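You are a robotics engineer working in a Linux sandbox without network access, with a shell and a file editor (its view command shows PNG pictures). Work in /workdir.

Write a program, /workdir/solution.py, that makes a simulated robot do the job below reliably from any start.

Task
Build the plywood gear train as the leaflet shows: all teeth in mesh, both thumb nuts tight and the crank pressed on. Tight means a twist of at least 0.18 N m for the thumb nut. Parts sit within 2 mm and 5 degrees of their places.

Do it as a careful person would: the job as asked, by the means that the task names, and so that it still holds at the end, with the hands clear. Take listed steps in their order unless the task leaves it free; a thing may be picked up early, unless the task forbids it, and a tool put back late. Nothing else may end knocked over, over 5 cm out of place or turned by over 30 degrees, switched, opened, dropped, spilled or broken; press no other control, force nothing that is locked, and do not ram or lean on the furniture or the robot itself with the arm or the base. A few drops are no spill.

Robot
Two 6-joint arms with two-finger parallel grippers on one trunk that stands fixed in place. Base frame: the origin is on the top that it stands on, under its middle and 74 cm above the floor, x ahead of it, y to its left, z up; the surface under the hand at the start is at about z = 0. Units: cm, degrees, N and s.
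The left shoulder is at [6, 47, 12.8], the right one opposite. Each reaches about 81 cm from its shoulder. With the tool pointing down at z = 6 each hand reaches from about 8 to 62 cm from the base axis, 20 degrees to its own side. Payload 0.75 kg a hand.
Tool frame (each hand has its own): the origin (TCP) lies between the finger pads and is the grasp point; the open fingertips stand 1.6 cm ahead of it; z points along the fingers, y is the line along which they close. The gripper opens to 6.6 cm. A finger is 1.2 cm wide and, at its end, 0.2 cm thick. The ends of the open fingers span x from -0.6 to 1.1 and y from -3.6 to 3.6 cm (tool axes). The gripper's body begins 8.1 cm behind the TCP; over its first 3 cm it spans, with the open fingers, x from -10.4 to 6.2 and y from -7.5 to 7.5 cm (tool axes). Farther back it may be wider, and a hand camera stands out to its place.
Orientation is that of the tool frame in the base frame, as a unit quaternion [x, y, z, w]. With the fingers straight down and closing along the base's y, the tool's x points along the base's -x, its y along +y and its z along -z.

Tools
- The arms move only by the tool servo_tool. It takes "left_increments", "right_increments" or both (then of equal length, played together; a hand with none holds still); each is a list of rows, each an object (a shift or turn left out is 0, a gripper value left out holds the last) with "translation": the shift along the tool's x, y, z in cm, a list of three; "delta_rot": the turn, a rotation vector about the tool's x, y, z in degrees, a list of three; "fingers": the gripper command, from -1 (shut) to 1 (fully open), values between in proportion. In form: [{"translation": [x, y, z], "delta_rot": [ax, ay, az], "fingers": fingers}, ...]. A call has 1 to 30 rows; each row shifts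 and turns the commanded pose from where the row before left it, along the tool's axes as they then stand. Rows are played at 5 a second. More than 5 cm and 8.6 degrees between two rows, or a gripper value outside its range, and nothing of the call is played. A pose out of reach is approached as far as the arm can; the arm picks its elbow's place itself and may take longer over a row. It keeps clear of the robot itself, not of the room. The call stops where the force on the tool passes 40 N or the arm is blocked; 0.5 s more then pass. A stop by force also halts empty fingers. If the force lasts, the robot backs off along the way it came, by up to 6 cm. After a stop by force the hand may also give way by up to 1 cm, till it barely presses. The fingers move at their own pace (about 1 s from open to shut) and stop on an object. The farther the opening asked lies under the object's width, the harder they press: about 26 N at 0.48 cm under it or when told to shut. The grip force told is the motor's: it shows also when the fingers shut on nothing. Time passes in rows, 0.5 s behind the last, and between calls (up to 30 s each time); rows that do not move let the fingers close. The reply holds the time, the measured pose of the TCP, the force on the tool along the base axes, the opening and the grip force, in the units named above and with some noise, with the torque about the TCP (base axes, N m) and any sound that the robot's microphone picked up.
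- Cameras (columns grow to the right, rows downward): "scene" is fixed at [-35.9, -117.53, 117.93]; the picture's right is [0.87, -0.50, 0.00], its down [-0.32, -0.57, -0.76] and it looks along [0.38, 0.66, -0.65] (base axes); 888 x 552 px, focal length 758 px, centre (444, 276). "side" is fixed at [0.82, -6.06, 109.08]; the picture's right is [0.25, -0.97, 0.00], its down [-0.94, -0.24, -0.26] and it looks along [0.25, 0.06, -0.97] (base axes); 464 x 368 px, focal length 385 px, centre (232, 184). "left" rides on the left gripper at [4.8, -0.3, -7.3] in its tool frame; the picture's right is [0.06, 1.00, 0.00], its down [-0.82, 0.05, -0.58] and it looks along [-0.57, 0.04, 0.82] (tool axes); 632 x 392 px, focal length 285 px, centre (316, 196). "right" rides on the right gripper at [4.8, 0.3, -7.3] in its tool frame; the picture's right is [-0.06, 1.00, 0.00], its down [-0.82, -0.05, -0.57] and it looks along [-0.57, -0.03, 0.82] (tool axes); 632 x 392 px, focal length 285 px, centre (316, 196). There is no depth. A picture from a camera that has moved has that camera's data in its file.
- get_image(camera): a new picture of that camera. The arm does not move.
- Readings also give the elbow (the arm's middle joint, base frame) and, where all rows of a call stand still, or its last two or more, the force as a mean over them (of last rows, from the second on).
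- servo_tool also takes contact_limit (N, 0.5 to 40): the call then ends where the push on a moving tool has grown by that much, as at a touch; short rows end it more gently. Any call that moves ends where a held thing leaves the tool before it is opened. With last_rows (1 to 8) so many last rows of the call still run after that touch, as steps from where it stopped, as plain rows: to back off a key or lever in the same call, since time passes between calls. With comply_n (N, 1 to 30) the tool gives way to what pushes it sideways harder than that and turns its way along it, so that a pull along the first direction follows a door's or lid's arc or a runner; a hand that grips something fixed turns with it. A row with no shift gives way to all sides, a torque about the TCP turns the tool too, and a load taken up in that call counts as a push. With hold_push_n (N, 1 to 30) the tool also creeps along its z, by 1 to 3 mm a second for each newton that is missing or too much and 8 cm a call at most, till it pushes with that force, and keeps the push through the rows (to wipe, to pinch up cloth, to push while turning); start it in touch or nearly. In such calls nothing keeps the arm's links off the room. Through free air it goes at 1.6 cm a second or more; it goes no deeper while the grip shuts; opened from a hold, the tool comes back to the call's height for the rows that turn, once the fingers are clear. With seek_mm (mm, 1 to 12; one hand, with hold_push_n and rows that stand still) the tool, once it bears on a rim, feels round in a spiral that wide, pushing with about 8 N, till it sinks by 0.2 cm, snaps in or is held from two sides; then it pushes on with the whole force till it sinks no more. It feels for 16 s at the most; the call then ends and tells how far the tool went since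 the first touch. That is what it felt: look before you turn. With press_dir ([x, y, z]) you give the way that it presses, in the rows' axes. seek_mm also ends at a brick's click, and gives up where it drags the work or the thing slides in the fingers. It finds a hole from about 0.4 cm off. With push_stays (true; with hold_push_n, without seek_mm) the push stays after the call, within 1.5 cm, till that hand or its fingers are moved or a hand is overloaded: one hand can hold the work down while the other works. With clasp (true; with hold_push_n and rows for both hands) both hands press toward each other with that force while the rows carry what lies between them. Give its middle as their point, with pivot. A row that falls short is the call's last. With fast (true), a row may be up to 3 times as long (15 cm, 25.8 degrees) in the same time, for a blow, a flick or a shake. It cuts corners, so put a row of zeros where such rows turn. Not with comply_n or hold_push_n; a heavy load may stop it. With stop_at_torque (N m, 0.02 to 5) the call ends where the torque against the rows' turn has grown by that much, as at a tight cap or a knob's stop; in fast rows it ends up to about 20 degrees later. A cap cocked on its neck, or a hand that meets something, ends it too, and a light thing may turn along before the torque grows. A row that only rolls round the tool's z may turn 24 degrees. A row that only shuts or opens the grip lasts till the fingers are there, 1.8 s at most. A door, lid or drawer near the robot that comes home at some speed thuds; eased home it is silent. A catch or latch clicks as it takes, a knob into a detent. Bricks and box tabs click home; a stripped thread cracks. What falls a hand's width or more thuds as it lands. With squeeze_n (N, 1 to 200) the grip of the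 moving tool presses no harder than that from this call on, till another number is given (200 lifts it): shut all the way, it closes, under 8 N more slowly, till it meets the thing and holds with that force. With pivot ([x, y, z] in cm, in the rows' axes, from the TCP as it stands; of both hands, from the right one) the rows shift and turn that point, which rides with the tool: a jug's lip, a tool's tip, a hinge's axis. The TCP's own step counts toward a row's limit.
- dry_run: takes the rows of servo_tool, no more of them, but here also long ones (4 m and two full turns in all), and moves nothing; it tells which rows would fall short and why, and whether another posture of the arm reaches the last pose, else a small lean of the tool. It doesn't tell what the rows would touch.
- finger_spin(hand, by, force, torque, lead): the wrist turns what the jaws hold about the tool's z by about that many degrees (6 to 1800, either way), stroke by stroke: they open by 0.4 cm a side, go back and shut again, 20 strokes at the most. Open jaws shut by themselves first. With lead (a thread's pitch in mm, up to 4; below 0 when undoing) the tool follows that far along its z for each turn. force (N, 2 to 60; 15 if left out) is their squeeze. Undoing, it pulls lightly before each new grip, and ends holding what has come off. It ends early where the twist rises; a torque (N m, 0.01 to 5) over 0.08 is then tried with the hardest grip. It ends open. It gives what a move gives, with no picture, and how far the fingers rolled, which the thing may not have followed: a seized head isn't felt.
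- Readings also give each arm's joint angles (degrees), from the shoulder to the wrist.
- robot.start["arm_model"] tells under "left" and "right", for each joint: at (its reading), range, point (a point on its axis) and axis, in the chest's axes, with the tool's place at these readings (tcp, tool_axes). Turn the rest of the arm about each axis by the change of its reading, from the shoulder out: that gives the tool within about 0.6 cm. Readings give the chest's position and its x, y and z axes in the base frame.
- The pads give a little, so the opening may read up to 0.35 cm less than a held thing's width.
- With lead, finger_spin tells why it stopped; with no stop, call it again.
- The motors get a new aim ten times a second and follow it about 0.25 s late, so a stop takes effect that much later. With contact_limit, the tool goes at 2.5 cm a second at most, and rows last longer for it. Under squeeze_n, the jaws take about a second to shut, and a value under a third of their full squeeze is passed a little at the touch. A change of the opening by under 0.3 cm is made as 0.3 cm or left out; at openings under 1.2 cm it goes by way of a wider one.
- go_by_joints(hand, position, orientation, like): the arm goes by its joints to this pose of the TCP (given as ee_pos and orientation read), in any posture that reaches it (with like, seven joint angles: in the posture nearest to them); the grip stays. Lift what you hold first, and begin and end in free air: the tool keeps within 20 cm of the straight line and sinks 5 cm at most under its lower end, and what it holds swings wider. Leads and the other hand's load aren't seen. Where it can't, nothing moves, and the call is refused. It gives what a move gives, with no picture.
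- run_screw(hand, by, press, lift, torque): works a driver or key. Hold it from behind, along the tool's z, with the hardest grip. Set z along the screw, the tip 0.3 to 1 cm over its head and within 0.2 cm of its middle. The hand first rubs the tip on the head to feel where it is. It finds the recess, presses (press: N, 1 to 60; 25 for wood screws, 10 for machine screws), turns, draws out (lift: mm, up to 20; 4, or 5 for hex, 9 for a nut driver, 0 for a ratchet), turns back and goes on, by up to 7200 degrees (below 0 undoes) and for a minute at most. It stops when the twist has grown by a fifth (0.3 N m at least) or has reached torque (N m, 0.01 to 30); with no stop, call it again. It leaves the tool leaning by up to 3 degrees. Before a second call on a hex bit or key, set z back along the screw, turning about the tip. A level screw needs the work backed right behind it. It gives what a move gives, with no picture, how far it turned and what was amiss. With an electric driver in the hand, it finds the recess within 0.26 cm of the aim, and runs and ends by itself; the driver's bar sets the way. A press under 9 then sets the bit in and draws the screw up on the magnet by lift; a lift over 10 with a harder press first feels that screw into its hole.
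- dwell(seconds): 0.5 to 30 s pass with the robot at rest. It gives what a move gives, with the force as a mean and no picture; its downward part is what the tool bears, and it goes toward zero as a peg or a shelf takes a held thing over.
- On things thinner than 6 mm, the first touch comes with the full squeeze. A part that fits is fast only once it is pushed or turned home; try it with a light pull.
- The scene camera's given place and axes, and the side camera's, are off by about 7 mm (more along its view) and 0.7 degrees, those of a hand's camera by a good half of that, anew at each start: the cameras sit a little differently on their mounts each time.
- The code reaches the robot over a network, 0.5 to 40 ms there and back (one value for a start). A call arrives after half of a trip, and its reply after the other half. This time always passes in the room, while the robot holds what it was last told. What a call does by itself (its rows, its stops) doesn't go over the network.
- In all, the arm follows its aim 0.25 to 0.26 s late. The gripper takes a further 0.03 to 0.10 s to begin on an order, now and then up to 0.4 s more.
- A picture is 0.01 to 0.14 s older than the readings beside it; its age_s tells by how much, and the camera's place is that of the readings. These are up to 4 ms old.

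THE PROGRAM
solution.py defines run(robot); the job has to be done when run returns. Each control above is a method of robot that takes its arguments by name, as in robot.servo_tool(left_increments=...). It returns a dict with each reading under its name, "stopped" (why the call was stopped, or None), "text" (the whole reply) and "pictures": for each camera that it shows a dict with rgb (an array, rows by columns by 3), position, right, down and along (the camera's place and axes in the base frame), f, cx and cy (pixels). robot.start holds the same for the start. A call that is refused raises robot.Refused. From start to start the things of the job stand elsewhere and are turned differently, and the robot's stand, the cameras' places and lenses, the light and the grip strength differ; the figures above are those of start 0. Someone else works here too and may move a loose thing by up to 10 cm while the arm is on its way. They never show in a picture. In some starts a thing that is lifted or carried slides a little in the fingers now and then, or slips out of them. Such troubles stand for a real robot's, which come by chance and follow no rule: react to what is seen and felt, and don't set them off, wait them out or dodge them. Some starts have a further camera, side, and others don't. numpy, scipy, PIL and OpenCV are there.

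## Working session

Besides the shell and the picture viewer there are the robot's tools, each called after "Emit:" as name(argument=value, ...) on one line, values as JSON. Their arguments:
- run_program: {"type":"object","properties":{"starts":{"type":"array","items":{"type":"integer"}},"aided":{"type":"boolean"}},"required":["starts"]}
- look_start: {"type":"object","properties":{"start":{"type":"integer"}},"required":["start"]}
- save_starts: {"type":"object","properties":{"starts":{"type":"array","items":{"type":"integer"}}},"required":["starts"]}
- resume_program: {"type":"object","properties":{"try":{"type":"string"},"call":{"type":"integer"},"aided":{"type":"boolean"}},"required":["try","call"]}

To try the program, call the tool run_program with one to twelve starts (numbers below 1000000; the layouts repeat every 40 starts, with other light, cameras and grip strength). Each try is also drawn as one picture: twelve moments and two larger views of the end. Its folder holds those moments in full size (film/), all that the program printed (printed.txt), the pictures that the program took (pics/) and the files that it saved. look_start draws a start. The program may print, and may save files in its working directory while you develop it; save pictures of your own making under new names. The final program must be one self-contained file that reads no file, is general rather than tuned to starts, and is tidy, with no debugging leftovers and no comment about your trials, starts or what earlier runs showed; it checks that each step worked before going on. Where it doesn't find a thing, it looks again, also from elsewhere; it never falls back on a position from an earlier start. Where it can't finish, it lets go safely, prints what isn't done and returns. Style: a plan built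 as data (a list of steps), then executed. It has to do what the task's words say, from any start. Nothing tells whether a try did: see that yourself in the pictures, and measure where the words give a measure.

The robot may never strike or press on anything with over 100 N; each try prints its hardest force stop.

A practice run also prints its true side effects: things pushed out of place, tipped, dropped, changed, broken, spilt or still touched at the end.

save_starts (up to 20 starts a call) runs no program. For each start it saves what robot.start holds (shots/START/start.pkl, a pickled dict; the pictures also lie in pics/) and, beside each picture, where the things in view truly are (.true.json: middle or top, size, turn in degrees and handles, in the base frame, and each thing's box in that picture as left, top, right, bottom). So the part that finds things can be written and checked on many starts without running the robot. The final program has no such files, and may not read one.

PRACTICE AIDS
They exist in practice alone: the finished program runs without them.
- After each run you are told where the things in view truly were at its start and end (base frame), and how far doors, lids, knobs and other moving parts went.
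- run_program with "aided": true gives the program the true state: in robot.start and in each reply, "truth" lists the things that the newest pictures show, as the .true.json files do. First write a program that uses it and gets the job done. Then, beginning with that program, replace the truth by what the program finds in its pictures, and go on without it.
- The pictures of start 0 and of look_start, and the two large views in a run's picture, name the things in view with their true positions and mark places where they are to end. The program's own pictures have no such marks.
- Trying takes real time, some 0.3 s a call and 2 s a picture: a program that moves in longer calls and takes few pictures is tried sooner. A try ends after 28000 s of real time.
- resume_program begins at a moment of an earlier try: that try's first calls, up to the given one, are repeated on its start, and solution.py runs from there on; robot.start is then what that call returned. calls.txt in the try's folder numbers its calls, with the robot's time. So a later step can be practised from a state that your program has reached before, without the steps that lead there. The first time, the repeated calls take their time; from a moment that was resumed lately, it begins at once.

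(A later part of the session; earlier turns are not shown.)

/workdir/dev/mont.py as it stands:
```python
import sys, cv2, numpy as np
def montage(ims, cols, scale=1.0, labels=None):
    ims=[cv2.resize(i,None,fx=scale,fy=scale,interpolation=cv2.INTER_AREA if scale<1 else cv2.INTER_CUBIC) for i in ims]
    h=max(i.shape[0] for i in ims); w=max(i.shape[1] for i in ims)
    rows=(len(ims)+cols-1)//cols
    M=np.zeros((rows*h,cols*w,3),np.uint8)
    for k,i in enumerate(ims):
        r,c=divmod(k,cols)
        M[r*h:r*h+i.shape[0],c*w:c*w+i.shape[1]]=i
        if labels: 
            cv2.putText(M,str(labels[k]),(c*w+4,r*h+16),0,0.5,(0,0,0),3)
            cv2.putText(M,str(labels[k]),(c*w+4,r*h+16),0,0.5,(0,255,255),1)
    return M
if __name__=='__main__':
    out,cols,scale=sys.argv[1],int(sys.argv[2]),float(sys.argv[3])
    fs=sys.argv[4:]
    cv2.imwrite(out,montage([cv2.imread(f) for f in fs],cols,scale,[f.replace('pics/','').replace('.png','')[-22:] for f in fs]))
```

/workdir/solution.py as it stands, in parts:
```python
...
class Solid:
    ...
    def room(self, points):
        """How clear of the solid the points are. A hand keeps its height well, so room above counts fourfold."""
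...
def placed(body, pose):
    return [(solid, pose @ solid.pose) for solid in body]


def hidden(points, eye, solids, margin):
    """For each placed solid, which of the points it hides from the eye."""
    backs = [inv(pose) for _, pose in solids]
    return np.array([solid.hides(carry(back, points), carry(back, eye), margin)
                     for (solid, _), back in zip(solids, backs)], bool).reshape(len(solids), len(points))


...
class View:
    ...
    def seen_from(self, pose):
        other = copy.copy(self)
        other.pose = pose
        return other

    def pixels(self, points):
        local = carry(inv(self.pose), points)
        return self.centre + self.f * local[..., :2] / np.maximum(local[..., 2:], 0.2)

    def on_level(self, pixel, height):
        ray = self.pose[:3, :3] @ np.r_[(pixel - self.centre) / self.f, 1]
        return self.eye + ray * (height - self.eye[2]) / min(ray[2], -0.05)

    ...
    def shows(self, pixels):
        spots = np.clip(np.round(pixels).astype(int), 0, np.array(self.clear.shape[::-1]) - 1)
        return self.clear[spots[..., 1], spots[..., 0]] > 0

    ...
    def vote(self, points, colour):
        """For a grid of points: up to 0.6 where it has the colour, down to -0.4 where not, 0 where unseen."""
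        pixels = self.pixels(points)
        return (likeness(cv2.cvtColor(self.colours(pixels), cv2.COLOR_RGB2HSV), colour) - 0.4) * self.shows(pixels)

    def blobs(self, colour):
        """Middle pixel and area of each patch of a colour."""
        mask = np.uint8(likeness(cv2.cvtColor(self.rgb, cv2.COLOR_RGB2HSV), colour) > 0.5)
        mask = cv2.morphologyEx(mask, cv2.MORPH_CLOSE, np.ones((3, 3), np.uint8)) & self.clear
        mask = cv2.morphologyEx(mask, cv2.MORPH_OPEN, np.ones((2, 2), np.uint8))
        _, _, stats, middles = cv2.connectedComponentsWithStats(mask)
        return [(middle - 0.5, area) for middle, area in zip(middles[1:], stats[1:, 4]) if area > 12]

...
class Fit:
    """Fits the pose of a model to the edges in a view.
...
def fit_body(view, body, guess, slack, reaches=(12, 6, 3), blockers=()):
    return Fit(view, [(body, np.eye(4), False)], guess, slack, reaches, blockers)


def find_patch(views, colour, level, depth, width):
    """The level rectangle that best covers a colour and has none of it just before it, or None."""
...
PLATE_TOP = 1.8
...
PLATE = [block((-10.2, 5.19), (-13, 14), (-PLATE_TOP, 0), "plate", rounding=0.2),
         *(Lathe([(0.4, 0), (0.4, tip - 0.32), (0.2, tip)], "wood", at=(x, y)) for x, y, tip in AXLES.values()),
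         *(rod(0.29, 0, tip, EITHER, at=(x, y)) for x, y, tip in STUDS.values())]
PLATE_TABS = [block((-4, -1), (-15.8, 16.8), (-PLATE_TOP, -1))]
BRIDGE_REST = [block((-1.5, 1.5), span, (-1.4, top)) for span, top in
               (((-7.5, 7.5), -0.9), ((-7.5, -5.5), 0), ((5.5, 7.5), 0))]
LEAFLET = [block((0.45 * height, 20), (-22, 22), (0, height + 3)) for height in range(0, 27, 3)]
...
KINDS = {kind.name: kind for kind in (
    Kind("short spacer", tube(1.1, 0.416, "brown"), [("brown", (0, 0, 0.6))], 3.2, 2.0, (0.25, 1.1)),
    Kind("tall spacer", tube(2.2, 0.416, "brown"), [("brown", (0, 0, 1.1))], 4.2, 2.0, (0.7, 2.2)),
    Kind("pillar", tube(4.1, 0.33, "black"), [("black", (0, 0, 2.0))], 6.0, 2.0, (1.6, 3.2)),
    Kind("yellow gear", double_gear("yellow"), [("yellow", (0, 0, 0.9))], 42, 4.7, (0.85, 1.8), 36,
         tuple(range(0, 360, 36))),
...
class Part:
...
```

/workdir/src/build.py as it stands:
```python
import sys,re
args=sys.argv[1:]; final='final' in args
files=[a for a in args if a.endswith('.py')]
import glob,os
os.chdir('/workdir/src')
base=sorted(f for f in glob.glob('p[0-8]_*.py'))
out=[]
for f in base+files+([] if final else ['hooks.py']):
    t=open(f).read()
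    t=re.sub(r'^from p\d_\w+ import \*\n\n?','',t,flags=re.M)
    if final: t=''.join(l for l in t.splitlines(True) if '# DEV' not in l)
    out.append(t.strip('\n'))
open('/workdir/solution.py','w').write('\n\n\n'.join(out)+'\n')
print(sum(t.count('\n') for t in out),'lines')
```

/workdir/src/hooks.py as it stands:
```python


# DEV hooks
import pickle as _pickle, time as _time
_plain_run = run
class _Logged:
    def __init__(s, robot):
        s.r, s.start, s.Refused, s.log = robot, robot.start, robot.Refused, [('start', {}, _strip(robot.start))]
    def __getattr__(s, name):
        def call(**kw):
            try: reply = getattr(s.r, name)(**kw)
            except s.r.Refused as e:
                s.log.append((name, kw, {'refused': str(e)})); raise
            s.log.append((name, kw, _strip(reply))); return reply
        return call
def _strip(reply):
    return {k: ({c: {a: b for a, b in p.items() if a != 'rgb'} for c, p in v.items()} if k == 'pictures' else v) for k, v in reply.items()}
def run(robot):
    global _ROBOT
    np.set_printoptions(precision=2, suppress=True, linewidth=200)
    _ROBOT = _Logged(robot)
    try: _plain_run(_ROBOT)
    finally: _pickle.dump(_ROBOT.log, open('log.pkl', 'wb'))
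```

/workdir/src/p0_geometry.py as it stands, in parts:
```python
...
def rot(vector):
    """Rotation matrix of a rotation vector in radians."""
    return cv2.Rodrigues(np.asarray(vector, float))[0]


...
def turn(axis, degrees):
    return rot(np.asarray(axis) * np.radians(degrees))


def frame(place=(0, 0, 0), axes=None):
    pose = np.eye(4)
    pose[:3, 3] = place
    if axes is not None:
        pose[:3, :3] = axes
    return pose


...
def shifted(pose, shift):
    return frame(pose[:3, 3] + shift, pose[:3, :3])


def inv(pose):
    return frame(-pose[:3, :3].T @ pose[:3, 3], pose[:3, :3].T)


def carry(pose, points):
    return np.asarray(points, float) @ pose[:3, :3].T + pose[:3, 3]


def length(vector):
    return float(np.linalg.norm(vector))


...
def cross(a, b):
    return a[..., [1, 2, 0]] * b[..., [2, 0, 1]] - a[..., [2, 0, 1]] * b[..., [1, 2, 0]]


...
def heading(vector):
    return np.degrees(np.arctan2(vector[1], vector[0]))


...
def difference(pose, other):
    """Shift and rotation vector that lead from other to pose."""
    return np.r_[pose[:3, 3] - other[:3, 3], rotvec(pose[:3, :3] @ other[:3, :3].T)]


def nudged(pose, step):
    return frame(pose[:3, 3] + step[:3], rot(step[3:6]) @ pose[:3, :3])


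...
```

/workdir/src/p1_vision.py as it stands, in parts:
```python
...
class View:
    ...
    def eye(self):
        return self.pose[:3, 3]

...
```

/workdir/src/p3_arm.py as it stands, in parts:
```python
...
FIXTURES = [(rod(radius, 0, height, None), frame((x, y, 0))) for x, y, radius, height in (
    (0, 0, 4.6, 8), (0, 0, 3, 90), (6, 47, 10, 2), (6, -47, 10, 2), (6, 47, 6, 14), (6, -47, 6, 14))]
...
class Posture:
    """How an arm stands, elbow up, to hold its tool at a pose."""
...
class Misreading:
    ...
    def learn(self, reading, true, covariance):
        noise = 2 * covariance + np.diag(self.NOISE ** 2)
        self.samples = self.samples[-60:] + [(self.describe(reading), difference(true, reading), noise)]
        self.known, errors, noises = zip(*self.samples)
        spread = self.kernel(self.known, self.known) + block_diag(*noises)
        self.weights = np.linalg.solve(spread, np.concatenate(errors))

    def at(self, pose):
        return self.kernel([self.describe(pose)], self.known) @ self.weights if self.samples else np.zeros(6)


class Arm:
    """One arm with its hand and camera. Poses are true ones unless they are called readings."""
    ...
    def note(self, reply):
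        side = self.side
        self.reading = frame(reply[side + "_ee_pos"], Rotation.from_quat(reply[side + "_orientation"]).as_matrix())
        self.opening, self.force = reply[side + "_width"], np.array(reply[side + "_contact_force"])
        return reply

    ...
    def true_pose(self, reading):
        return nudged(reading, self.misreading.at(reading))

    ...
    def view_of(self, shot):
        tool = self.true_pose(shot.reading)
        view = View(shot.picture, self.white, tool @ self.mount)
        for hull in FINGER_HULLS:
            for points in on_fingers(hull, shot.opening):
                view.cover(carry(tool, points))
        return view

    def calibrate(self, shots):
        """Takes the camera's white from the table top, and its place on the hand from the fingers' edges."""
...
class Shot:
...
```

```bash
ls /workdir/runs; cat /workdir/runs/007_start0/printed.txt
```

```text
003_start1
004_start0
005_start0
006_start0
006_start2
006_start8
007_start0
007_start1
007_start10
007_start11
007_start2
007_start3
007_start4
007_start5
007_start6
007_start7
007_start8
007_start9
left True None [ 0.15  0.02 -0.13 -0.36  0.43  0.2 ]
left True None [-0.34  0.24  0.1   0.11 -0.34  0.11]
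left True None [-0.02 -0.22 -0.18  0.23 -0.34 -0.11]
left True None [ 0.15  0.04  0.02 -0.26 -0.52 -0.32]
left True None [-0.19  0.13 -0.16 -0.01  1.21  0.29]
left True None [ 0.13 -0.06 -0.18  0.45 -0.53 -0.18]
left True None [-0.01 -0.17  0.15  0.19 -0.31  0.14]
right True None [-0.07 -0.1  -0.17 -1.14  0.32  0.03]
right True None [ 0.11 -0.05 -0.44  0.   -0.57  0.  ]
right True None [-0.23 -0.14  0.38  0.34 -0.46 -0.23]
right True None [-0.06 -0.21  0.16  0.1  -0.52 -0.13]
right True None [ 0.41  0.42 -0.39 -0.23  1.2   0.29]
right True None [-0.13  0.19  0.27 -0.1  -0.23 -0.14]
right True None [-0.02 -0.05 -0.33 -0.42 -0.21  0.18]
```

```bash
cd /workdir/src
cat > p4_bench.py <<'E'
from p3_arm import *

# ---------------------------------------------------------------- what lies where

NEEDED = {"pillar": 2, "thumb nut": 2}


class Bench:
    """What the cameras have shown of the plate, the leaflet and the parts."""

    def __init__(self):
        self.plate = self.leaflet = self.rest = None
        self.loose, self.mounted = [], []

    def obstacles(self, but=None):
        solids = FIXTURES + [item for part in self.loose + self.mounted if part is not but for item in part.solids]
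        for body, pose in ((PLATE + PLATE_TABS, self.plate), (LEAFLET, self.leaflet), (BRIDGE_REST, self.rest)):
            solids += placed(body, pose) if pose is not None else []
        return solids

    def find_plate(self, shots):
        """Finds the plate in (arm, shot) pairs, and with it how each hand is misread."""
        patch = find_patch([arm.view_of(shot) for arm, shot in shots], "plate", PLATE_TOP, 15.4, 27)
        if patch is None:
            return
        guess, places = patch @ frame((2.5, -0.5, 0)), []
        for arm, shot in shots:
            tip = frame(shot.reading[:3, 3])
            fit = Fit(arm.view_of(shot), [(PLATE, inv(tip) @ guess, False)], tip, [2, 2, 0.7, 4, 4, 4], (40, 24, 12, 6, 3))
            if fit.support > 0.6 and fit.count > 150:
                seen = fit.pose @ inv(tip) @ guess
                level = tip @ frame(axes=rot(cross(seen[:3, 2], Z))) @ inv(tip) @ seen
                places.append((arm, shot, seen, fit.covariance, [*level[:2, 3], heading(level[:3, 0])]))
        if len({place[0] for place in places}) == 2:
            x, y, yaw = np.median([place[-1] for place in places], axis=0)
            self.plate = frame((x, y, PLATE_TOP), turn(Z, yaw))
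            for arm, shot, seen, covariance, _ in places:
                arm.misreading.learn(shot.reading, self.plate @ inv(seen) @ shot.reading, covariance)

    def find_leaflet(self, views):
        patch = find_patch(views, "paper", 0, 3, 42)
        if patch is not None:
            self.leaflet = patch @ frame((-1.5, 0, 0))

    def locate(self, arm, shot):
        """The view of a shot, set right by the plate and what is mounted on it if enough of them shows."""
        view, tool = arm.view_of(shot), arm.true_pose(shot.reading)
        tip, held = frame(tool[:3, 3]), placed(arm.held.kind.body, tool @ arm.hold) if arm.held else []
        model = [(PLATE, inv(tip) @ self.plate, False)]
        model += [(part.kind.body, inv(tip) @ part.pose, part.kind.period > 0) for part in self.mounted]
        fit = Fit(view, model, tip, [0.4, 0.4, 0.4, 1, 1, 1], (14, 7, 3), held)
        if fit.support < 0.5 or fit.count < 50:
            return view, False
        correction = tip @ inv(fit.pose)
        arm.misreading.learn(shot.reading, correction @ tool, fit.covariance)
        return view.seen_from(correction @ view.pose), True

    def ground(self, view, pixel, height):
        """Where a mark so high above the plate or the table lies, and the level under it."""
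        point = view.on_level(pixel, PLATE_TOP + height)
        if PLATE[0].room(carry(inv(self.plate), [point]) * (1, 1, 0) - Z * 0.5)[0] < 0:
            return point, PLATE_TOP
        return view.on_level(pixel, height), 0.0

    def guesses(self, view, kind, pixel, area):
        """The poses worth trying for a part whose first mark is a patch in the picture."""
        colours, marks = zip(*kind.marks)
        spins = np.arange(0, kind.period or 1, 4.5 if kind.period < 360 else 6)
        scored = []
        for rest in kind.rests:
            point, level = self.ground(view, pixel, carry(rest, marks[0])[2])
            local = carry(inv(view.pose), point)
            size = area * local[2] ** 3 / length(local) / view.f ** 2 / kind.patch
            if not (0.35 < size < 2.0 and -4 < point[0] < 68 and abs(point[1]) < 62 and length(local) < 60):
                continue
            if hidden(point[None], view.eye, self.backdrop(), 0.1).any():
                continue
            for spin in spins:
                pose = frame(axes=turn(Z, spin)) @ rest
                pose = shifted(pose, point - carry(pose, marks[0]))
                points = carry(pose, marks)
                score = sum(view.vote(point[None, None], colour).item() for colour, point in zip(colours, points))
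                scored.append((score if len(marks) > 1 else 1, pose))
        scored.sort(key=lambda item: -item[0])
        return [pose for score, pose in scored[:8 if len(marks) == 1 else 4] if score > 0.2 * len(marks)]

    def backdrop(self):
        """Solids whose colours could be taken for a loose part's."""
        solids = FIXTURES + placed(PLATE[1:], self.plate) + [item for part in self.mounted for item in part.solids]
        return solids + (placed(LEAFLET, shifted(self.leaflet, X)) if self.leaflet is not None else [])

    def sightings(self, view, kinds):
        """The loose parts of these kinds in a view; no two overlap."""
        found, blockers = [], placed(PLATE, self.plate) + [item for part in self.mounted for item in part.solids]
        for kind in kinds:
            for pixel, area in view.blobs(kind.marks[0][0]):
                fits = []
                for guess in self.guesses(view, kind, pixel, area):
                    reach = int(np.clip(0.9 * view.f / length(guess[:3, 3] - view.eye), 5, 16))
                    fits.append(fit_body(view, kind.body, guess, [0.8, 0.8, 0.25, 1, 1, 8], (reach, 4), blockers))
                if fits:
                    best = max(fits, key=lambda fit: fit.count * fit.support)
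                    fit = fit_body(view, kind.body, best.pose, [0.5, 0.5, 0.15, 0.7, 0.7, 5], (4, 3), blockers)
                    DEBUG('sight', view, fit, kind)  # DEV
                    if fit.support > 0.5 and fit.count > 22:
                        found.append(Part(kind, fit.pose, fit.support - length(fit.pose[:3, 3] - view.eye) / 100))
        return without_overlaps(found)

    def wanted(self):
        """How many parts of each kind are yet to be mounted."""
        counts = {kind: NEEDED.get(name, 1) - sum(part.kind is kind for part in self.mounted)
                  for name, kind in KINDS.items()}
        return {kind: count for kind, count in counts.items() if count > 0}

    def missing(self):
        return [kind for kind, count in self.wanted().items() if sum(part.kind is kind for part in self.loose) < count]

    def register(self, view):
        """Takes note of the loose parts in a view, and returns them."""
        wanted = self.wanted()
        seen = self.sightings(view, wanted)
        stale = [part for part in self.loose if any(new.kind is part.kind and overlap(new, part)
                                                    and new.trust > part.trust - 0.15 for new in seen)]
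        parts, self.loose = without_overlaps(seen + [part for part in self.loose if part not in stale]), []
        for kind, count in wanted.items():
            self.loose += [part for part in parts if part.kind is kind][:count]
        for part in self.loose:
            if part.kind.name == "bridge" and self.rest is None:
                self.rest = part.pose
        return [part for part in seen if part in self.loose]


def overlap(part, other):
    """Whether two parts would lie in each other."""
    return any(solid.room((carry(inv(pose), [carry(b.pose, b.kind.marks[0][1])]) * (1, 1, 0)) + Z * solid.span[0])[0] < 0.7
               for a, b in ((part, other), (other, part)) for solid, pose in a.solids)


def without_overlaps(parts):
    """The parts that no better seen one is in the way of, the best first."""
    kept = []
    for part in sorted(parts, key=lambda part: -part.trust - 0.02 * part.kind.radius):
        if not any(overlap(part, other) for other in kept):
            kept.append(part)
    return kept
E
cat >> p0_geometry.py <<'E'
HOOK = []  # DEV
def DEBUG(*a): [h(*a) for h in HOOK]  # DEV
E
cat > ../dev/rp.py <<'E'
import sys,pickle,glob,cv2,numpy as np
sys.path.insert(0,'/workdir/src'); sys.path.insert(0,'/workdir/dev')
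from mont import montage
np.set_printoptions(precision=2,suppress=True,linewidth=200)
def load(d):
    log=pickle.load(open(d+'/log.pkl','rb'))
    for n,(name,kw,r) in enumerate(log):
        for c,p in r.get('pictures',{}).items():
            f=f'{d}/pics/{n:03d}_{c}.png'; im=cv2.imread(f)
            if im is None: print('no picture',f); continue
            p['rgb']=im[:,:,::-1]; p['n']=n
    return log
class End(BaseException): pass
class Replay:
    class Refused(Exception): pass
    def __init__(s,d): s.log=load(d); s.start=s.log[0][2]; s.n=0
    def __getattr__(s,name):
        def call(**kw):
            s.n+=1
            if s.n>=len(s.log) or s.log[s.n][0]!=name: raise End(s.n)
            r=s.log[s.n][2]
            if 'refused' in r: raise s.Refused(r['refused'])
            return r
        return call
def draw(view,fits,s=2,gamma=0.8,crop=None):
    im=(np.clip(view.rgb[:,:,::-1]*0.48,0,1)**gamma*255).astype(np.uint8)
    im[view.clear==0]=im[view.clear==0]//2+np.uint8([50,0,0])
    im=cv2.resize(im,None,fx=s,fy=s,interpolation=cv2.INTER_CUBIC)
    for f in fits:
        if not hasattr(f,'debug'): continue
        for p,h in zip(*f.debug):
            cv2.circle(im,tuple(np.round(((p+.5)*s-.5)*8).astype(int)),8,(0,255,0) if h else (255,0,255),-1,cv2.LINE_AA,3)
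    if crop is not None:
        x,y,w,h=crop; x=int(np.clip(x-w/2,0,632-w));y=int(np.clip(y-h/2,0,392-h)); im=im[int(y*s):int((y+h)*s),int(x*s):int((x+w)*s)]
    return im
LAY=pickle.load(open('/workdir/dev/layouts.pkl','rb'))
NAME={'black pillar':'pillar','gear bridge':'bridge','orange crank':'crank'}
E
cat > ../dev/s1.py <<'E'
from rp import *
from p4_bench import *
import time
ims=[]
for s in map(int,sys.argv[1:]):
    R=Replay(glob.glob(f'/workdir/runs/00[78]_start{s}')[0]); t=time.time()
    arms={h:Arm(R,h) for h in('left','right')}; shots=[]
    for h,a in arms.items(): shots.append((a,Shot(R.start['pictures'][h],a.reading,a.opening)))
    for name,kw,r in R.log[1:]:
        if name=='get_image':
            a=arms[kw['camera']]; shots.append((a,Shot(r['pictures'][a.side],a.reading,a.opening)))
        else: [a.note(r) for a in arms.values()]
    first=shots[:6]+shots[9:13]
    for a in arms.values():
        m=a.mount; a.calibrate([x for b,x in first if b is a])
    B=Bench(); B.find_plate(first)
    print(s,'plate',B.plate[:2,3],round(heading(B.plate[:,0]),1),[(len(a.misreading.samples),a.misreading.at(a.reading)*[1,1,1,57,57,57]) for a in arms.values()],round(time.time()-t,1))
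    V=[B.locate(a,x)[0] for a,x in first]
    B.find_leaflet(V); L=[t for t in LAY[s]['things'] if t['name']=='leaflet']
    if L: print('   leaflet',B.leaflet[:2,3]+9.65*B.leaflet[:2,0]-L[0]['centre'][:2],round(heading(B.leaflet[:,0])-90-L[0]['yaw']))
    truth=[(NAME.get(t['name'],t['name']),np.array(t['centre'])) for t in LAY[s]['things']]
    def hook(tag,v,f,k):
        c=carry(f.pose,[1.15,0,1.5] if k.name=='crank' else [0,0,0]); d=min(length((p-c)[:2]) for n,p in truth if n==k.name)
        if (d>1.5 and f.support>.45) or (d<1.5 and f.support<.55):
            ims.append((cv2.resize(draw(v,[f],2,crop=(*v.pixels(f.pose[:3,3]),90,90)),(180,180)),f'{s}{k.name[:7]} {d:.0f} {f.support:.2f} {f.count}'))
    HOOK[:]=[hook]
    for v in V: B.register(v)
    print('   missing',[k.name for k in B.missing()],round(time.time()-t,1))
    out=[]
    for p in B.loose:
        c=carry(p.pose,[1.15,0,1.5] if p.kind.name=='crank' else [0,0,0]); d=min(length((q-c)[:2]) for n,q in truth if n==p.kind.name)
        out.append(f'{p.kind.name[:5]} {d:.1f}/{p.trust:.2f}'+('!!' if d>1.5 else ''))
    print('   ',' '.join(out))
if ims: cv2.imwrite('/workdir/tmp/m.png',montage([i for i,_ in ims[:60]],10,1,[l for _,l in ims]))
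E
cd ../dev; python s1.py 0 1 2 3 4 5
```

```text
no picture /workdir/runs/007_start0/pics/005_left.png
no picture /workdir/runs/007_start0/pics/007_left.png
no picture /workdir/runs/007_start0/pics/009_left.png
no picture /workdir/runs/007_start0/pics/011_left.png
no picture /workdir/runs/007_start0/pics/018_right.png
no picture /workdir/runs/007_start0/pics/020_right.png
no picture /workdir/runs/007_start0/pics/022_right.png
no picture /workdir/runs/007_start0/pics/024_right.png[ WARN:0@0.772] global loadsave.cpp:275 findDecoder imread_('/workdir/runs/007_start0/pics/005_left.png'): can't open/read file: check file path/integrity
[ WARN:0@0.772] global loadsave.cpp:275 findDecoder imread_('/workdir/runs/007_start0/pics/007_left.png'): can't open/read file: check file path/integrity
[ WARN:0@0.772] global loadsave.cpp:275 findDecoder imread_('/workdir/runs/007_start0/pics/009_left.png'): can't open/read file: check file path/integrity
[ WARN:0@0.772] global loadsave.cpp:275 findDecoder imread_('/workdir/runs/007_start0/pics/011_left.png'): can't open/read file: check file path/integrity
[ WARN:0@0.806] global loadsave.cpp:275 findDecoder imread_('/workdir/runs/007_start0/pics/018_right.png'): can't open/read file: check file path/integrity
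[ WARN:0@0.806] global loadsave.cpp:275 findDecoder imread_('/workdir/runs/007_start0/pics/020_right.png'): can't open/read file: check file path/integrity
[ WARN:0@0.806] global loadsave.cpp:275 findDecoder imread_('/workdir/runs/007_start0/pics/022_right.png'): can't open/read file: check file path/integrity
[ WARN:0@0.806] global loadsave.cpp:275 findDecoder imread_('/workdir/runs/007_start0/pics/024_right.png'): can't open/read file: check file path/integrity
Traceback (most recent call last):
  File "/workdir/dev/s1.py", line 15, in <module>
    m=a.mount; a.calibrate([x for b,x in first if b is a])
               ~~~~~~~~~~~^^^^^^^^^^^^^^^^^^^^^^^^^^^^^^^^
  File "/workdir/src/p3_arm.py", line 208, in calibrate
    for view in map(self.view_of, shots):
                ~~~^^^^^^^^^^^^^^^^^^^^^
  File "/workdir/src/p3_arm.py", line 198, in view_of
    view = View(shot.picture, self.white, tool @ self.mount)
  File "/workdir/src/p1_vision.py", line 175, in __init__
    self.rgb = cv2.GaussianBlur(picture["rgb"].astype(np.float32), (0, 0), 0.6) / np.float32(white)
                                ~~~~~~~^^^^^^^
KeyError: 'rgb'
```

```bash
cd /workdir/runs/007_start0; ls . pics; head -8 calls.txt; ls ../005_start0/pics/*.png | wc -l; grep -c get_image ../005_start0/calls.txt; du -sh /workdir/runs; df -h /workdir | tail -1; python -c "
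import pickle
l=pickle.load(open('log.pkl','rb')); print([(i,x[0]) for i,x in enumerate(l)][:8])"
```

```text
.:
calls.txt
film
film.png
log.pkl
pics
printed.txt
solution.py

pics:
000_left.json
000_left.png
000_right.json
000_right.png
000_scene.json
000_scene.png
000_side.json
000_side.png
003_left.json
003_left.png
006_left.json
006_left.png
008_left.json
008_left.png
010_left.json
010_left.png
013_left.json
013_left.png
015_left.json
015_left.png
017_left.json
017_left.png
021_right.json
021_right.png
023_right.json
023_right.png
026_right.json
026_right.png
028_right.json
028_right.png
030_right.json
030_right.png
033_right.json
033_right.png
035_right.json
035_right.png
1 3.2 s servo_tool
2 4.7 s servo_tool
3 4.7 s get_image
4 6.2 s servo_tool
5 6.2 s get_image
6 7.8 s servo_tool
7 7.8 s get_image
8 9.1 s servo_tool
34
30
368M	/workdir/runs
/dev/vda        252G  2.0G   80G   3% /
[(0, 'start'), (1, 'servo_tool'), (2, 'servo_tool'), (3, 'get_image'), (4, 'servo_tool'), (5, 'get_image'), (6, 'servo_tool'), (7, 'get_image')]
```

```bash
cd /workdir/dev; python - <<'E'
t=open('rp.py').read()
t=t.replace("""    for n,(name,kw,r) in enumerate(log):
        for c,p in r.get('pictures',{}).items():
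            f=f'{d}/pics/{n:03d}_{c}.png'; im=cv2.imread(f)
            if im is None: print('no picture',f); continue
            p['rgb']=im[:,:,::-1]; p['n']=n
""","""    files={c:sorted(glob.glob(f'{d}/pics/*_{c}.png'),key=lambda f:int(f.split('/')[-1].split('_')[0])) for c in('left','right','scene','side')}
    for n,(name,kw,r) in enumerate(log):
        for c,p in (r.get('pictures') or {}).items():
            if c not in('left','right'): continue
            f=files[c].pop(0); p['rgb']=cv2.imread(f)[:,:,::-1]; p['n']=n; p['file']=f
""")
open('rp.py','w').write(t)
E
python s1.py 0 1 2 3 4 5
```

```text
0 plate [35.07 -5.51] -0.7 [(2, array([ 0.72, -0.  , -0.03,  0.82, -0.28, -0.94])), (4, array([-0.2 , -0.12,  0.04, -1.35, -0.05,  0.04]))] 2.9
   leaflet [ 0.8  -0.18] -1
   missing [] 13.8
    short 0.3/0.43 tall  0.5/0.54 pilla 0.3/0.58 pilla 0.2/0.45 yello 0.5/0.41 green 0.4/0.13 red g 0.4/0.46 blue  0.5/0.34 bridg 0.3/0.44 thumb 0.1/0.50 thumb 0.4/0.43 crank 0.1/0.25
1 plate [35.41  4.94] 0.2 [(4, array([-0.13, -0.01,  0.05, -1.05, -1.48,  0.04])), (2, array([ 0.56,  0.31,  0.07, -0.58,  0.36, -2.13]))] 2.9
   leaflet [0.96 0.61] -1
   missing ['yellow gear'] 12.9
    short 0.9/0.37 tall  0.6/0.48 pilla 0.5/0.56 pilla 1.0/0.44 green 0.5/0.26 red g 0.5/0.30 blue  0.4/0.23 bridg 0.6/0.50 thumb 0.3/0.46 thumb 0.9/0.37 crank 0.9/0.21
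2 plate [36.5 -1.6] -1.9 [(2, array([ 2.87, -0.56,  0.08, -0.69,  0.27, -5.95])), (4, array([-0.2 , -0.4 ,  0.08, -0.78, -3.86,  0.64]))] 2.9
   leaflet [ 1.85 -2.1 ] -1
   missing ['yellow gear'] 13.7
    short 2.3/0.45!! tall  2.9/0.58!! pilla 1.3/0.54 pilla 1.3/0.51 green 3.1/0.32!! red g 0.9/0.33 blue  1.9/0.31!! bridg 2.3/0.48!! thumb 1.2/0.49 thumb 1.3/0.42 crank 1.8/0.53!!
3 plate [35.65 -0.2 ] 1.6 [(3, array([-0.59,  0.01,  0.08,  1.08, -1.68, -0.94])), (3, array([ 1.35,  0.25,  0.  ,  1.59, -0.13,  0.78]))] 2.9
   leaflet [1.05 1.2 ] 0
   missing ['thumb nut'] 13.0
    short 0.8/0.45 tall  0.5/0.57 pilla 1.6/0.52!! pilla 1.6/0.36!! yello 0.3/0.30 green 0.1/0.28 red g 1.4/0.48 blue  0.4/0.28 bridg 0.9/0.48 thumb 1.3/0.41 crank 0.9/0.40
4 plate [30.53  9.9 ] 2.1 [(4, array([-0.95,  0.13,  0.08, -0.27, -1.54,  0.05])), (2, array([ 2.23, -0.47, -0.02, -0.91,  1.12, -0.79]))] 2.8
   leaflet [1.44 2.08] 3
   missing ['tall spacer', 'pillar', 'crank'] 12.8
    short 15.3/0.67!! pilla 1.2/0.41 yello 1.0/0.26 green 0.6/0.45 red g 1.4/0.20 blue  1.1/0.20 bridg 1.0/0.54 thumb 2.1/0.54!! thumb 1.4/0.53Traceback (most recent call last):
  File "/workdir/dev/s1.py", line 17, in <module>
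    print(s,'plate',B.plate[:2,3],round(heading(B.plate[:,0]),1),[(len(a.misreading.samples),a.misreading.at(a.reading)*[1,1,1,57,57,57]) for a in arms.values()],round(time.time()-t,1))
                    ~~~~~~~^^^^^^
TypeError: 'NoneType' object is not subscriptable
```

```bash
cd /workdir/dev; sed -i 's/^            if fit.support > 0.6 and fit.count > 150:/            DEBUG("plate0", fit.view, fit, None)  # DEV\n&/' ../src/p4_bench.py
cat > s2.py <<'E'
from rp import *
from p4_bench import *
ims=[]
for s in map(int,sys.argv[1:]):
    R=Replay(glob.glob(f'/workdir/runs/00[78]_start{s}')[0])
    arms={h:Arm(R,h) for h in('left','right')}; shots=[]
    for h,a in arms.items(): shots.append((a,Shot(R.start['pictures'][h],a.reading,a.opening)))
    for name,kw,r in R.log[1:]:
        if name=='get_image':
            a=arms[kw['camera']]; shots.append((a,Shot(r['pictures'][a.side],a.reading,a.opening)))
        else: [a.note(r) for a in arms.values()]
    for a in arms.values(): a.calibrate([x for b,x in shots if b is a])
    HOOK[:]=[lambda tag,v,f,k: ims.append((draw(v,[f],0.72),f'{f.support:.2f} {f.count}'))]
    B=Bench(); B.find_plate(shots)
cv2.imwrite('/workdir/tmp/m.png',montage([i for i,_ in ims[:60]],4,1,[l for _,l in ims]))
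E
python s2.py 5
```

```text
(no output)
```

View /workdir/tmp/m.png

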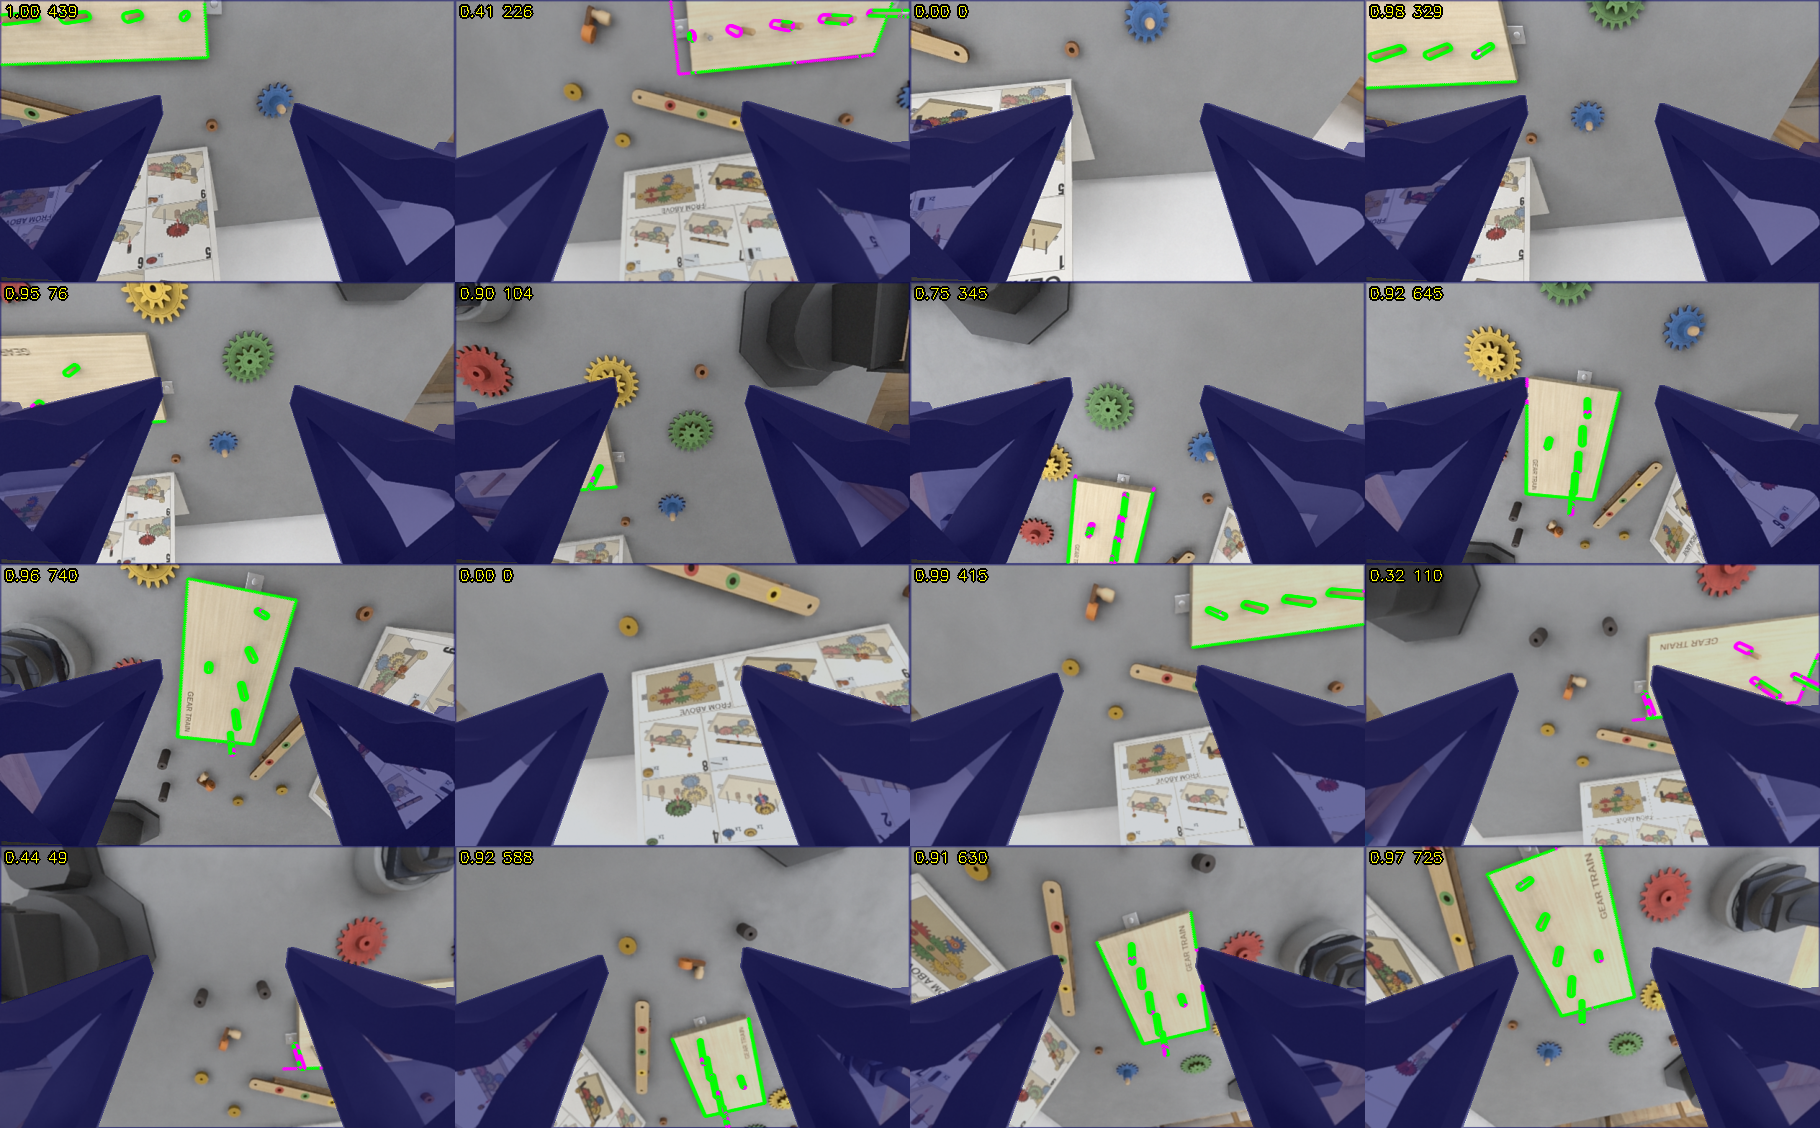

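```bash
cd /workdir/src; python - <<'E'
t=open('p4_bench.py').read()
a=t.index('    def find_plate'); b=t.index('    def find_leaflet')
t=t[:a]+'''    def find_plate(self, shots):
        """Finds the plate from each arm's shots, and with it how each hand is misread."""
        sights = []
        for arm, taken in shots.items():
            patch = find_patch([arm.view_of(shot) for shot in taken], "plate", PLATE_TOP, 15.4, 27)
            for shot in taken if patch is not None else ():
                tip = frame(shot.reading[:3, 3])
                model = inv(tip) @ patch @ frame((2.5, -0.5, 0))
                fit = Fit(arm.view_of(shot), [(PLATE, model, False)], tip, [2, 2, 0.7, 4, 4, 4], (40, 24, 12, 6, 3))
                DEBUG("plate0", fit.view, fit, None)  # DEV
                if fit.support > 0.7 and fit.count > 380:
                    sights.append((arm, shot.reading, fit.pose @ model, fit.covariance))
        if {sight[0] for sight in sights} != set(shots):
            return
        first = sights[0][2]
        plate = frame((*first[:2, 3], PLATE_TOP), turn(Z, heading(first[:3, 0])))
        # What the turned wrists do not explain is an error in the plate's place.
        rows, errors, weights = [np.diag([0.15] * 3 + [20] * 6)], [np.zeros(9)], np.r_[[3] * 3, [120] * 3]
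        for arm, reading, seen, _ in sights:
            row = np.zeros((6, 9))
            row[:2, :2], row[:, 2] = np.eye(2), np.r_[cross(Z, reading[:3, 3] - plate[:3, 3]), Z]
            column = 3 + 3 * list(shots).index(arm)
            row[3:, column:column + 3] = Posture(arm.shoulder, reading).wrist_axes
            rows.append(row * weights[:, None])
            errors.append(difference(plate @ inv(seen) @ reading, reading) * weights)
        x, y, yaw = np.linalg.lstsq(np.vstack(rows), np.concatenate(errors), rcond=None)[0][:3]
        self.plate = nudged(plate, np.array([-x, -y, 0, 0, 0, -yaw]))
        for arm, reading, seen, covariance in sights:
            arm.misreading.learn(reading, self.plate @ inv(seen) @ reading, covariance)

'''+t[b:]
open('p4_bench.py','w').write(t)
t=open('../dev/s1.py').read()
t=t.replace("first=shots[:6]+shots[9:13]","first=[shots[i] for i in (8,7,6,2,5,15,14,13,9,12)]").replace("B.find_plate(first)","B.find_plate({a:[x for b,x in first if b is a] for a in arms.values()})")
open('../dev/s1.py','w').write(t)
E
cd ../dev; python s1.py 0 1 2 3 4 5 > ../tmp/a.txt & cd /workdir/dev; sed 's/m.png/m2.png/' s1.py > s1b.py; python s1b.py 6 7 8 9 10 11; wait; cat ../tmp/a.txt
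```

```text
6 plate [34.88  4.82] -0.2 [(3, array([ 0.2 ,  0.28, -0.02,  1.34, -1.91,  3.31])), (3, array([-0.26,  0.06,  0.08, -0.35,  1.47,  2.47]))] 5.5
   leaflet [0.35 0.64] 0
   missing ['tall spacer', 'yellow gear'] 23.4
    short 34.4/0.55!! pilla 0.4/0.58 pilla 0.2/0.57 green 0.3/0.32 red g 0.7/0.30 blue  0.4/0.35 bridg 0.4/0.49 thumb 0.2/0.51 thumb 0.4/0.31 crank 0.7/0.39
0 plate [34.94 -5.42] -0.1 [(3, array([ 0.06,  0.16, -0.03,  1.05, -0.31, -0.48])), (3, array([-0.13, -0.16,  0.11, -1.53,  0.04,  0.35]))] 4.8
   leaflet [0.82 0.32] -1
   missing [] 26.9
    short 0.2/0.49 tall  0.2/0.54 pilla 0.2/0.61 pilla 0.2/0.45 yello 0.3/0.15 green 0.1/-0.09 red g 0.3/0.46 blue  0.1/0.34 bridg 0.3/0.44 thumb 0.3/0.59 thumb 0.1/0.50 crank 0.1/0.25Traceback (most recent call last):
  File "/workdir/dev/s1b.py", line 16, in <module>
    B=Bench(); B.find_plate({a:[x for b,x in first if b is a] for a in arms.values()})
               ~~~~~~~~~~~~^^^^^^^^^^^^^^^^^^^^^^^^^^^^^^^^^^^^^^^^^^^^^^^^^^^^^^^^^^^
  File "/workdir/src/p4_bench.py", line 30, in find_plate
    DEBUG("plate0", fit.view, fit, None)  # DEV
    ~~~~~^^^^^^^^^^^^^^^^^^^^^^^^^^^^^^^
  File "/workdir/src/p0_geometry.py", line 113, in DEBUG
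    def DEBUG(*a): [h(*a) for h in HOOK]  # DEV
                    ~^^^^
  File "/workdir/dev/s1b.py", line 23, in hook
    c=carry(f.pose,[1.15,0,1.5] if k.name=='crank' else [0,0,0]); d=min(length((p-c)[:2]) for n,p in truth if n==k.name)
                                   ^^^^^^
AttributeError: 'NoneType' object has no attribute 'name'
Traceback (most recent call last):
  File "/workdir/dev/s1.py", line 16, in <module>
    B=Bench(); B.find_plate({a:[x for b,x in first if b is a] for a in arms.values()})
               ~~~~~~~~~~~~^^^^^^^^^^^^^^^^^^^^^^^^^^^^^^^^^^^^^^^^^^^^^^^^^^^^^^^^^^^
  File "/workdir/src/p4_bench.py", line 30, in find_plate
    DEBUG("plate0", fit.view, fit, None)  # DEV
    ~~~~~^^^^^^^^^^^^^^^^^^^^^^^^^^^^^^^
  File "/workdir/src/p0_geometry.py", line 113, in DEBUG
    def DEBUG(*a): [h(*a) for h in HOOK]  # DEV
                    ~^^^^
  File "/workdir/dev/s1.py", line 23, in hook
    c=carry(f.pose,[1.15,0,1.5] if k.name=='crank' else [0,0,0]); d=min(length((p-c)[:2]) for n,p in truth if n==k.name)
                                   ^^^^^^
AttributeError: 'NoneType' object has no attribute 'name'
```

```bash
cd /workdir/dev; rm s1b.py; sed -i "s/^    def hook(tag,v,f,k):/&\n        if tag!='sight': return/" s1.py; python -m cProfile -o ../tmp/prof s1.py 6 1 4; python -c "
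import pstats; pstats.Stats('../tmp/prof').sort_stats('cumtime').print_stats(28)" | cut -c1-150 | tail -32
```

```text
6 plate [34.88  4.82] -0.2 [(3, array([ 0.2 ,  0.28, -0.02,  1.34, -1.91,  3.31])), (3, array([-0.26,  0.06,  0.08, -0.35,  1.47,  2.47]))] 3.8
   leaflet [0.35 0.64] 0
   missing ['tall spacer', 'yellow gear'] 18.9
    short 34.4/0.55!! pilla 0.4/0.58 pilla 0.2/0.57 green 0.3/0.32 red g 0.7/0.30 blue  0.4/0.35 bridg 0.4/0.49 thumb 0.2/0.51 thumb 0.4/0.31 crank 0.7/0.39
1 plate [35.24  4.62] -0.2 [(3, array([ 0.21, -0.16,  0.07, -1.11, -1.37, -0.31])), (3, array([-0.07,  0.09, -0.05, -0.5 ,  0.03, -2.51]))] 3.7
   leaflet [0.94 0.11] -1
   missing ['tall spacer', 'yellow gear'] 19.4
    short 27.7/0.61!! pilla 0.2/0.59 pilla 0.4/0.56 green 0.4/0.26 red g 0.2/0.30 blue  0.4/0.14 bridg 0.2/0.50 thumb 0.3/0.54 thumb 0.2/0.42 crank 0.4/0.44
4 plate [30.16  9.77] -0.5 [(3, array([ 0.36,  0.13,  0.1 , -0.55, -1.48, -2.58])), (2, array([-0.4 , -0.2 , -0.07, -0.9 ,  1.19, -3.24]))] 3.6
   leaflet [1.03 0.56] 0
   missing ['crank'] 18.9
    short 0.8/0.49 tall  0.5/0.57 pilla 0.5/0.52 pilla 0.4/0.44 yello 0.6/0.26 green 0.6/0.45 red g 0.2/0.46 blue  0.3/0.17 bridg 0.2/0.54 thumb 0.4/0.54 thumb 0.6/0.53

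   ncalls  tottime  percall  cumtime  percall filename:lineno(function)
    387/1    0.011    0.000   59.990   59.990 {built-in method builtins.exec}
        1    0.013    0.013   59.990   59.990 s1.py:1(<module>)
       30    0.003    0.000   39.712    1.324 /workdir/src/p4_bench.py:129(register)
       30    0.055    0.002   39.265    1.309 /workdir/src/p4_bench.py:103(sightings)
     1070    0.086    0.000   31.357    0.029 /workdir/src/p1_vision.py:275(__init__)
     2350    2.945    0.001   31.148    0.013 /workdir/src/p1_vision.py:282(improve)
      980    0.015    0.000   23.479    0.024 /workdir/src/p1_vision.py:313(fit_body)
     2350    1.307    0.001   17.615    0.007 /workdir/src/p1_vision.py:250(outline)
     5575    0.090    0.000   12.538    0.002 {built-in method builtins.sum}
    17620    0.378    0.000   12.324    0.001 /workdir/src/p1_vision.py:212(vote)
        3    0.015    0.005    8.950    2.983 /workdir/src/p4_bench.py:21(find_plate)
     1015    0.300    0.000    8.836    0.009 /workdir/src/p4_bench.py:76(guesses)
    21687    6.110    0.000    7.600    0.000 /workdir/src/p1_vision.py:25(likeness)
        9    0.113    0.013    7.368    0.819 /workdir/src/p1_vision.py:317(find_patch)
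     5018    0.237    0.000    7.331    0.001 /workdir/src/p1_vision.py:162(hidden)
     1035    0.008    0.000    6.707    0.006 /workdir/src/p1_vision.py:326(<genexpr>)
    21800    0.091    0.000    5.741    0.000 /workdir/src/p4_bench.py:93(<genexpr>)
    25610    1.847    0.000    5.476    0.000 /workdir/src/p1_vision.py:52(hides)
      300    0.342    0.001    5.262    0.018 /workdir/src/p1_vision.py:217(blobs)
     2291    1.714    0.001    5.205    0.002 /workdir/src/p1_vision.py:225(edge_strength)
    21131    1.417    0.000    5.141    0.000 /workdir/src/p1_vision.py:82(edges)
    22814    1.828    0.000    4.212    0.000 /workdir/src/p1_vision.py:190(pixels)
    22291    1.504    0.000    3.782    0.000 /workdir/src/p1_vision.py:204(shows)
        3    0.000    0.000    3.528    1.176 /workdir/src/p4_bench.py:51(find_leaflet)
   131569    3.215    0.000    3.382    0.000 /workdir/src/p0_geometry.py:61(carry)
       30    0.002    0.000    2.938    0.098 /workdir/src/p4_bench.py:56(locate)
```

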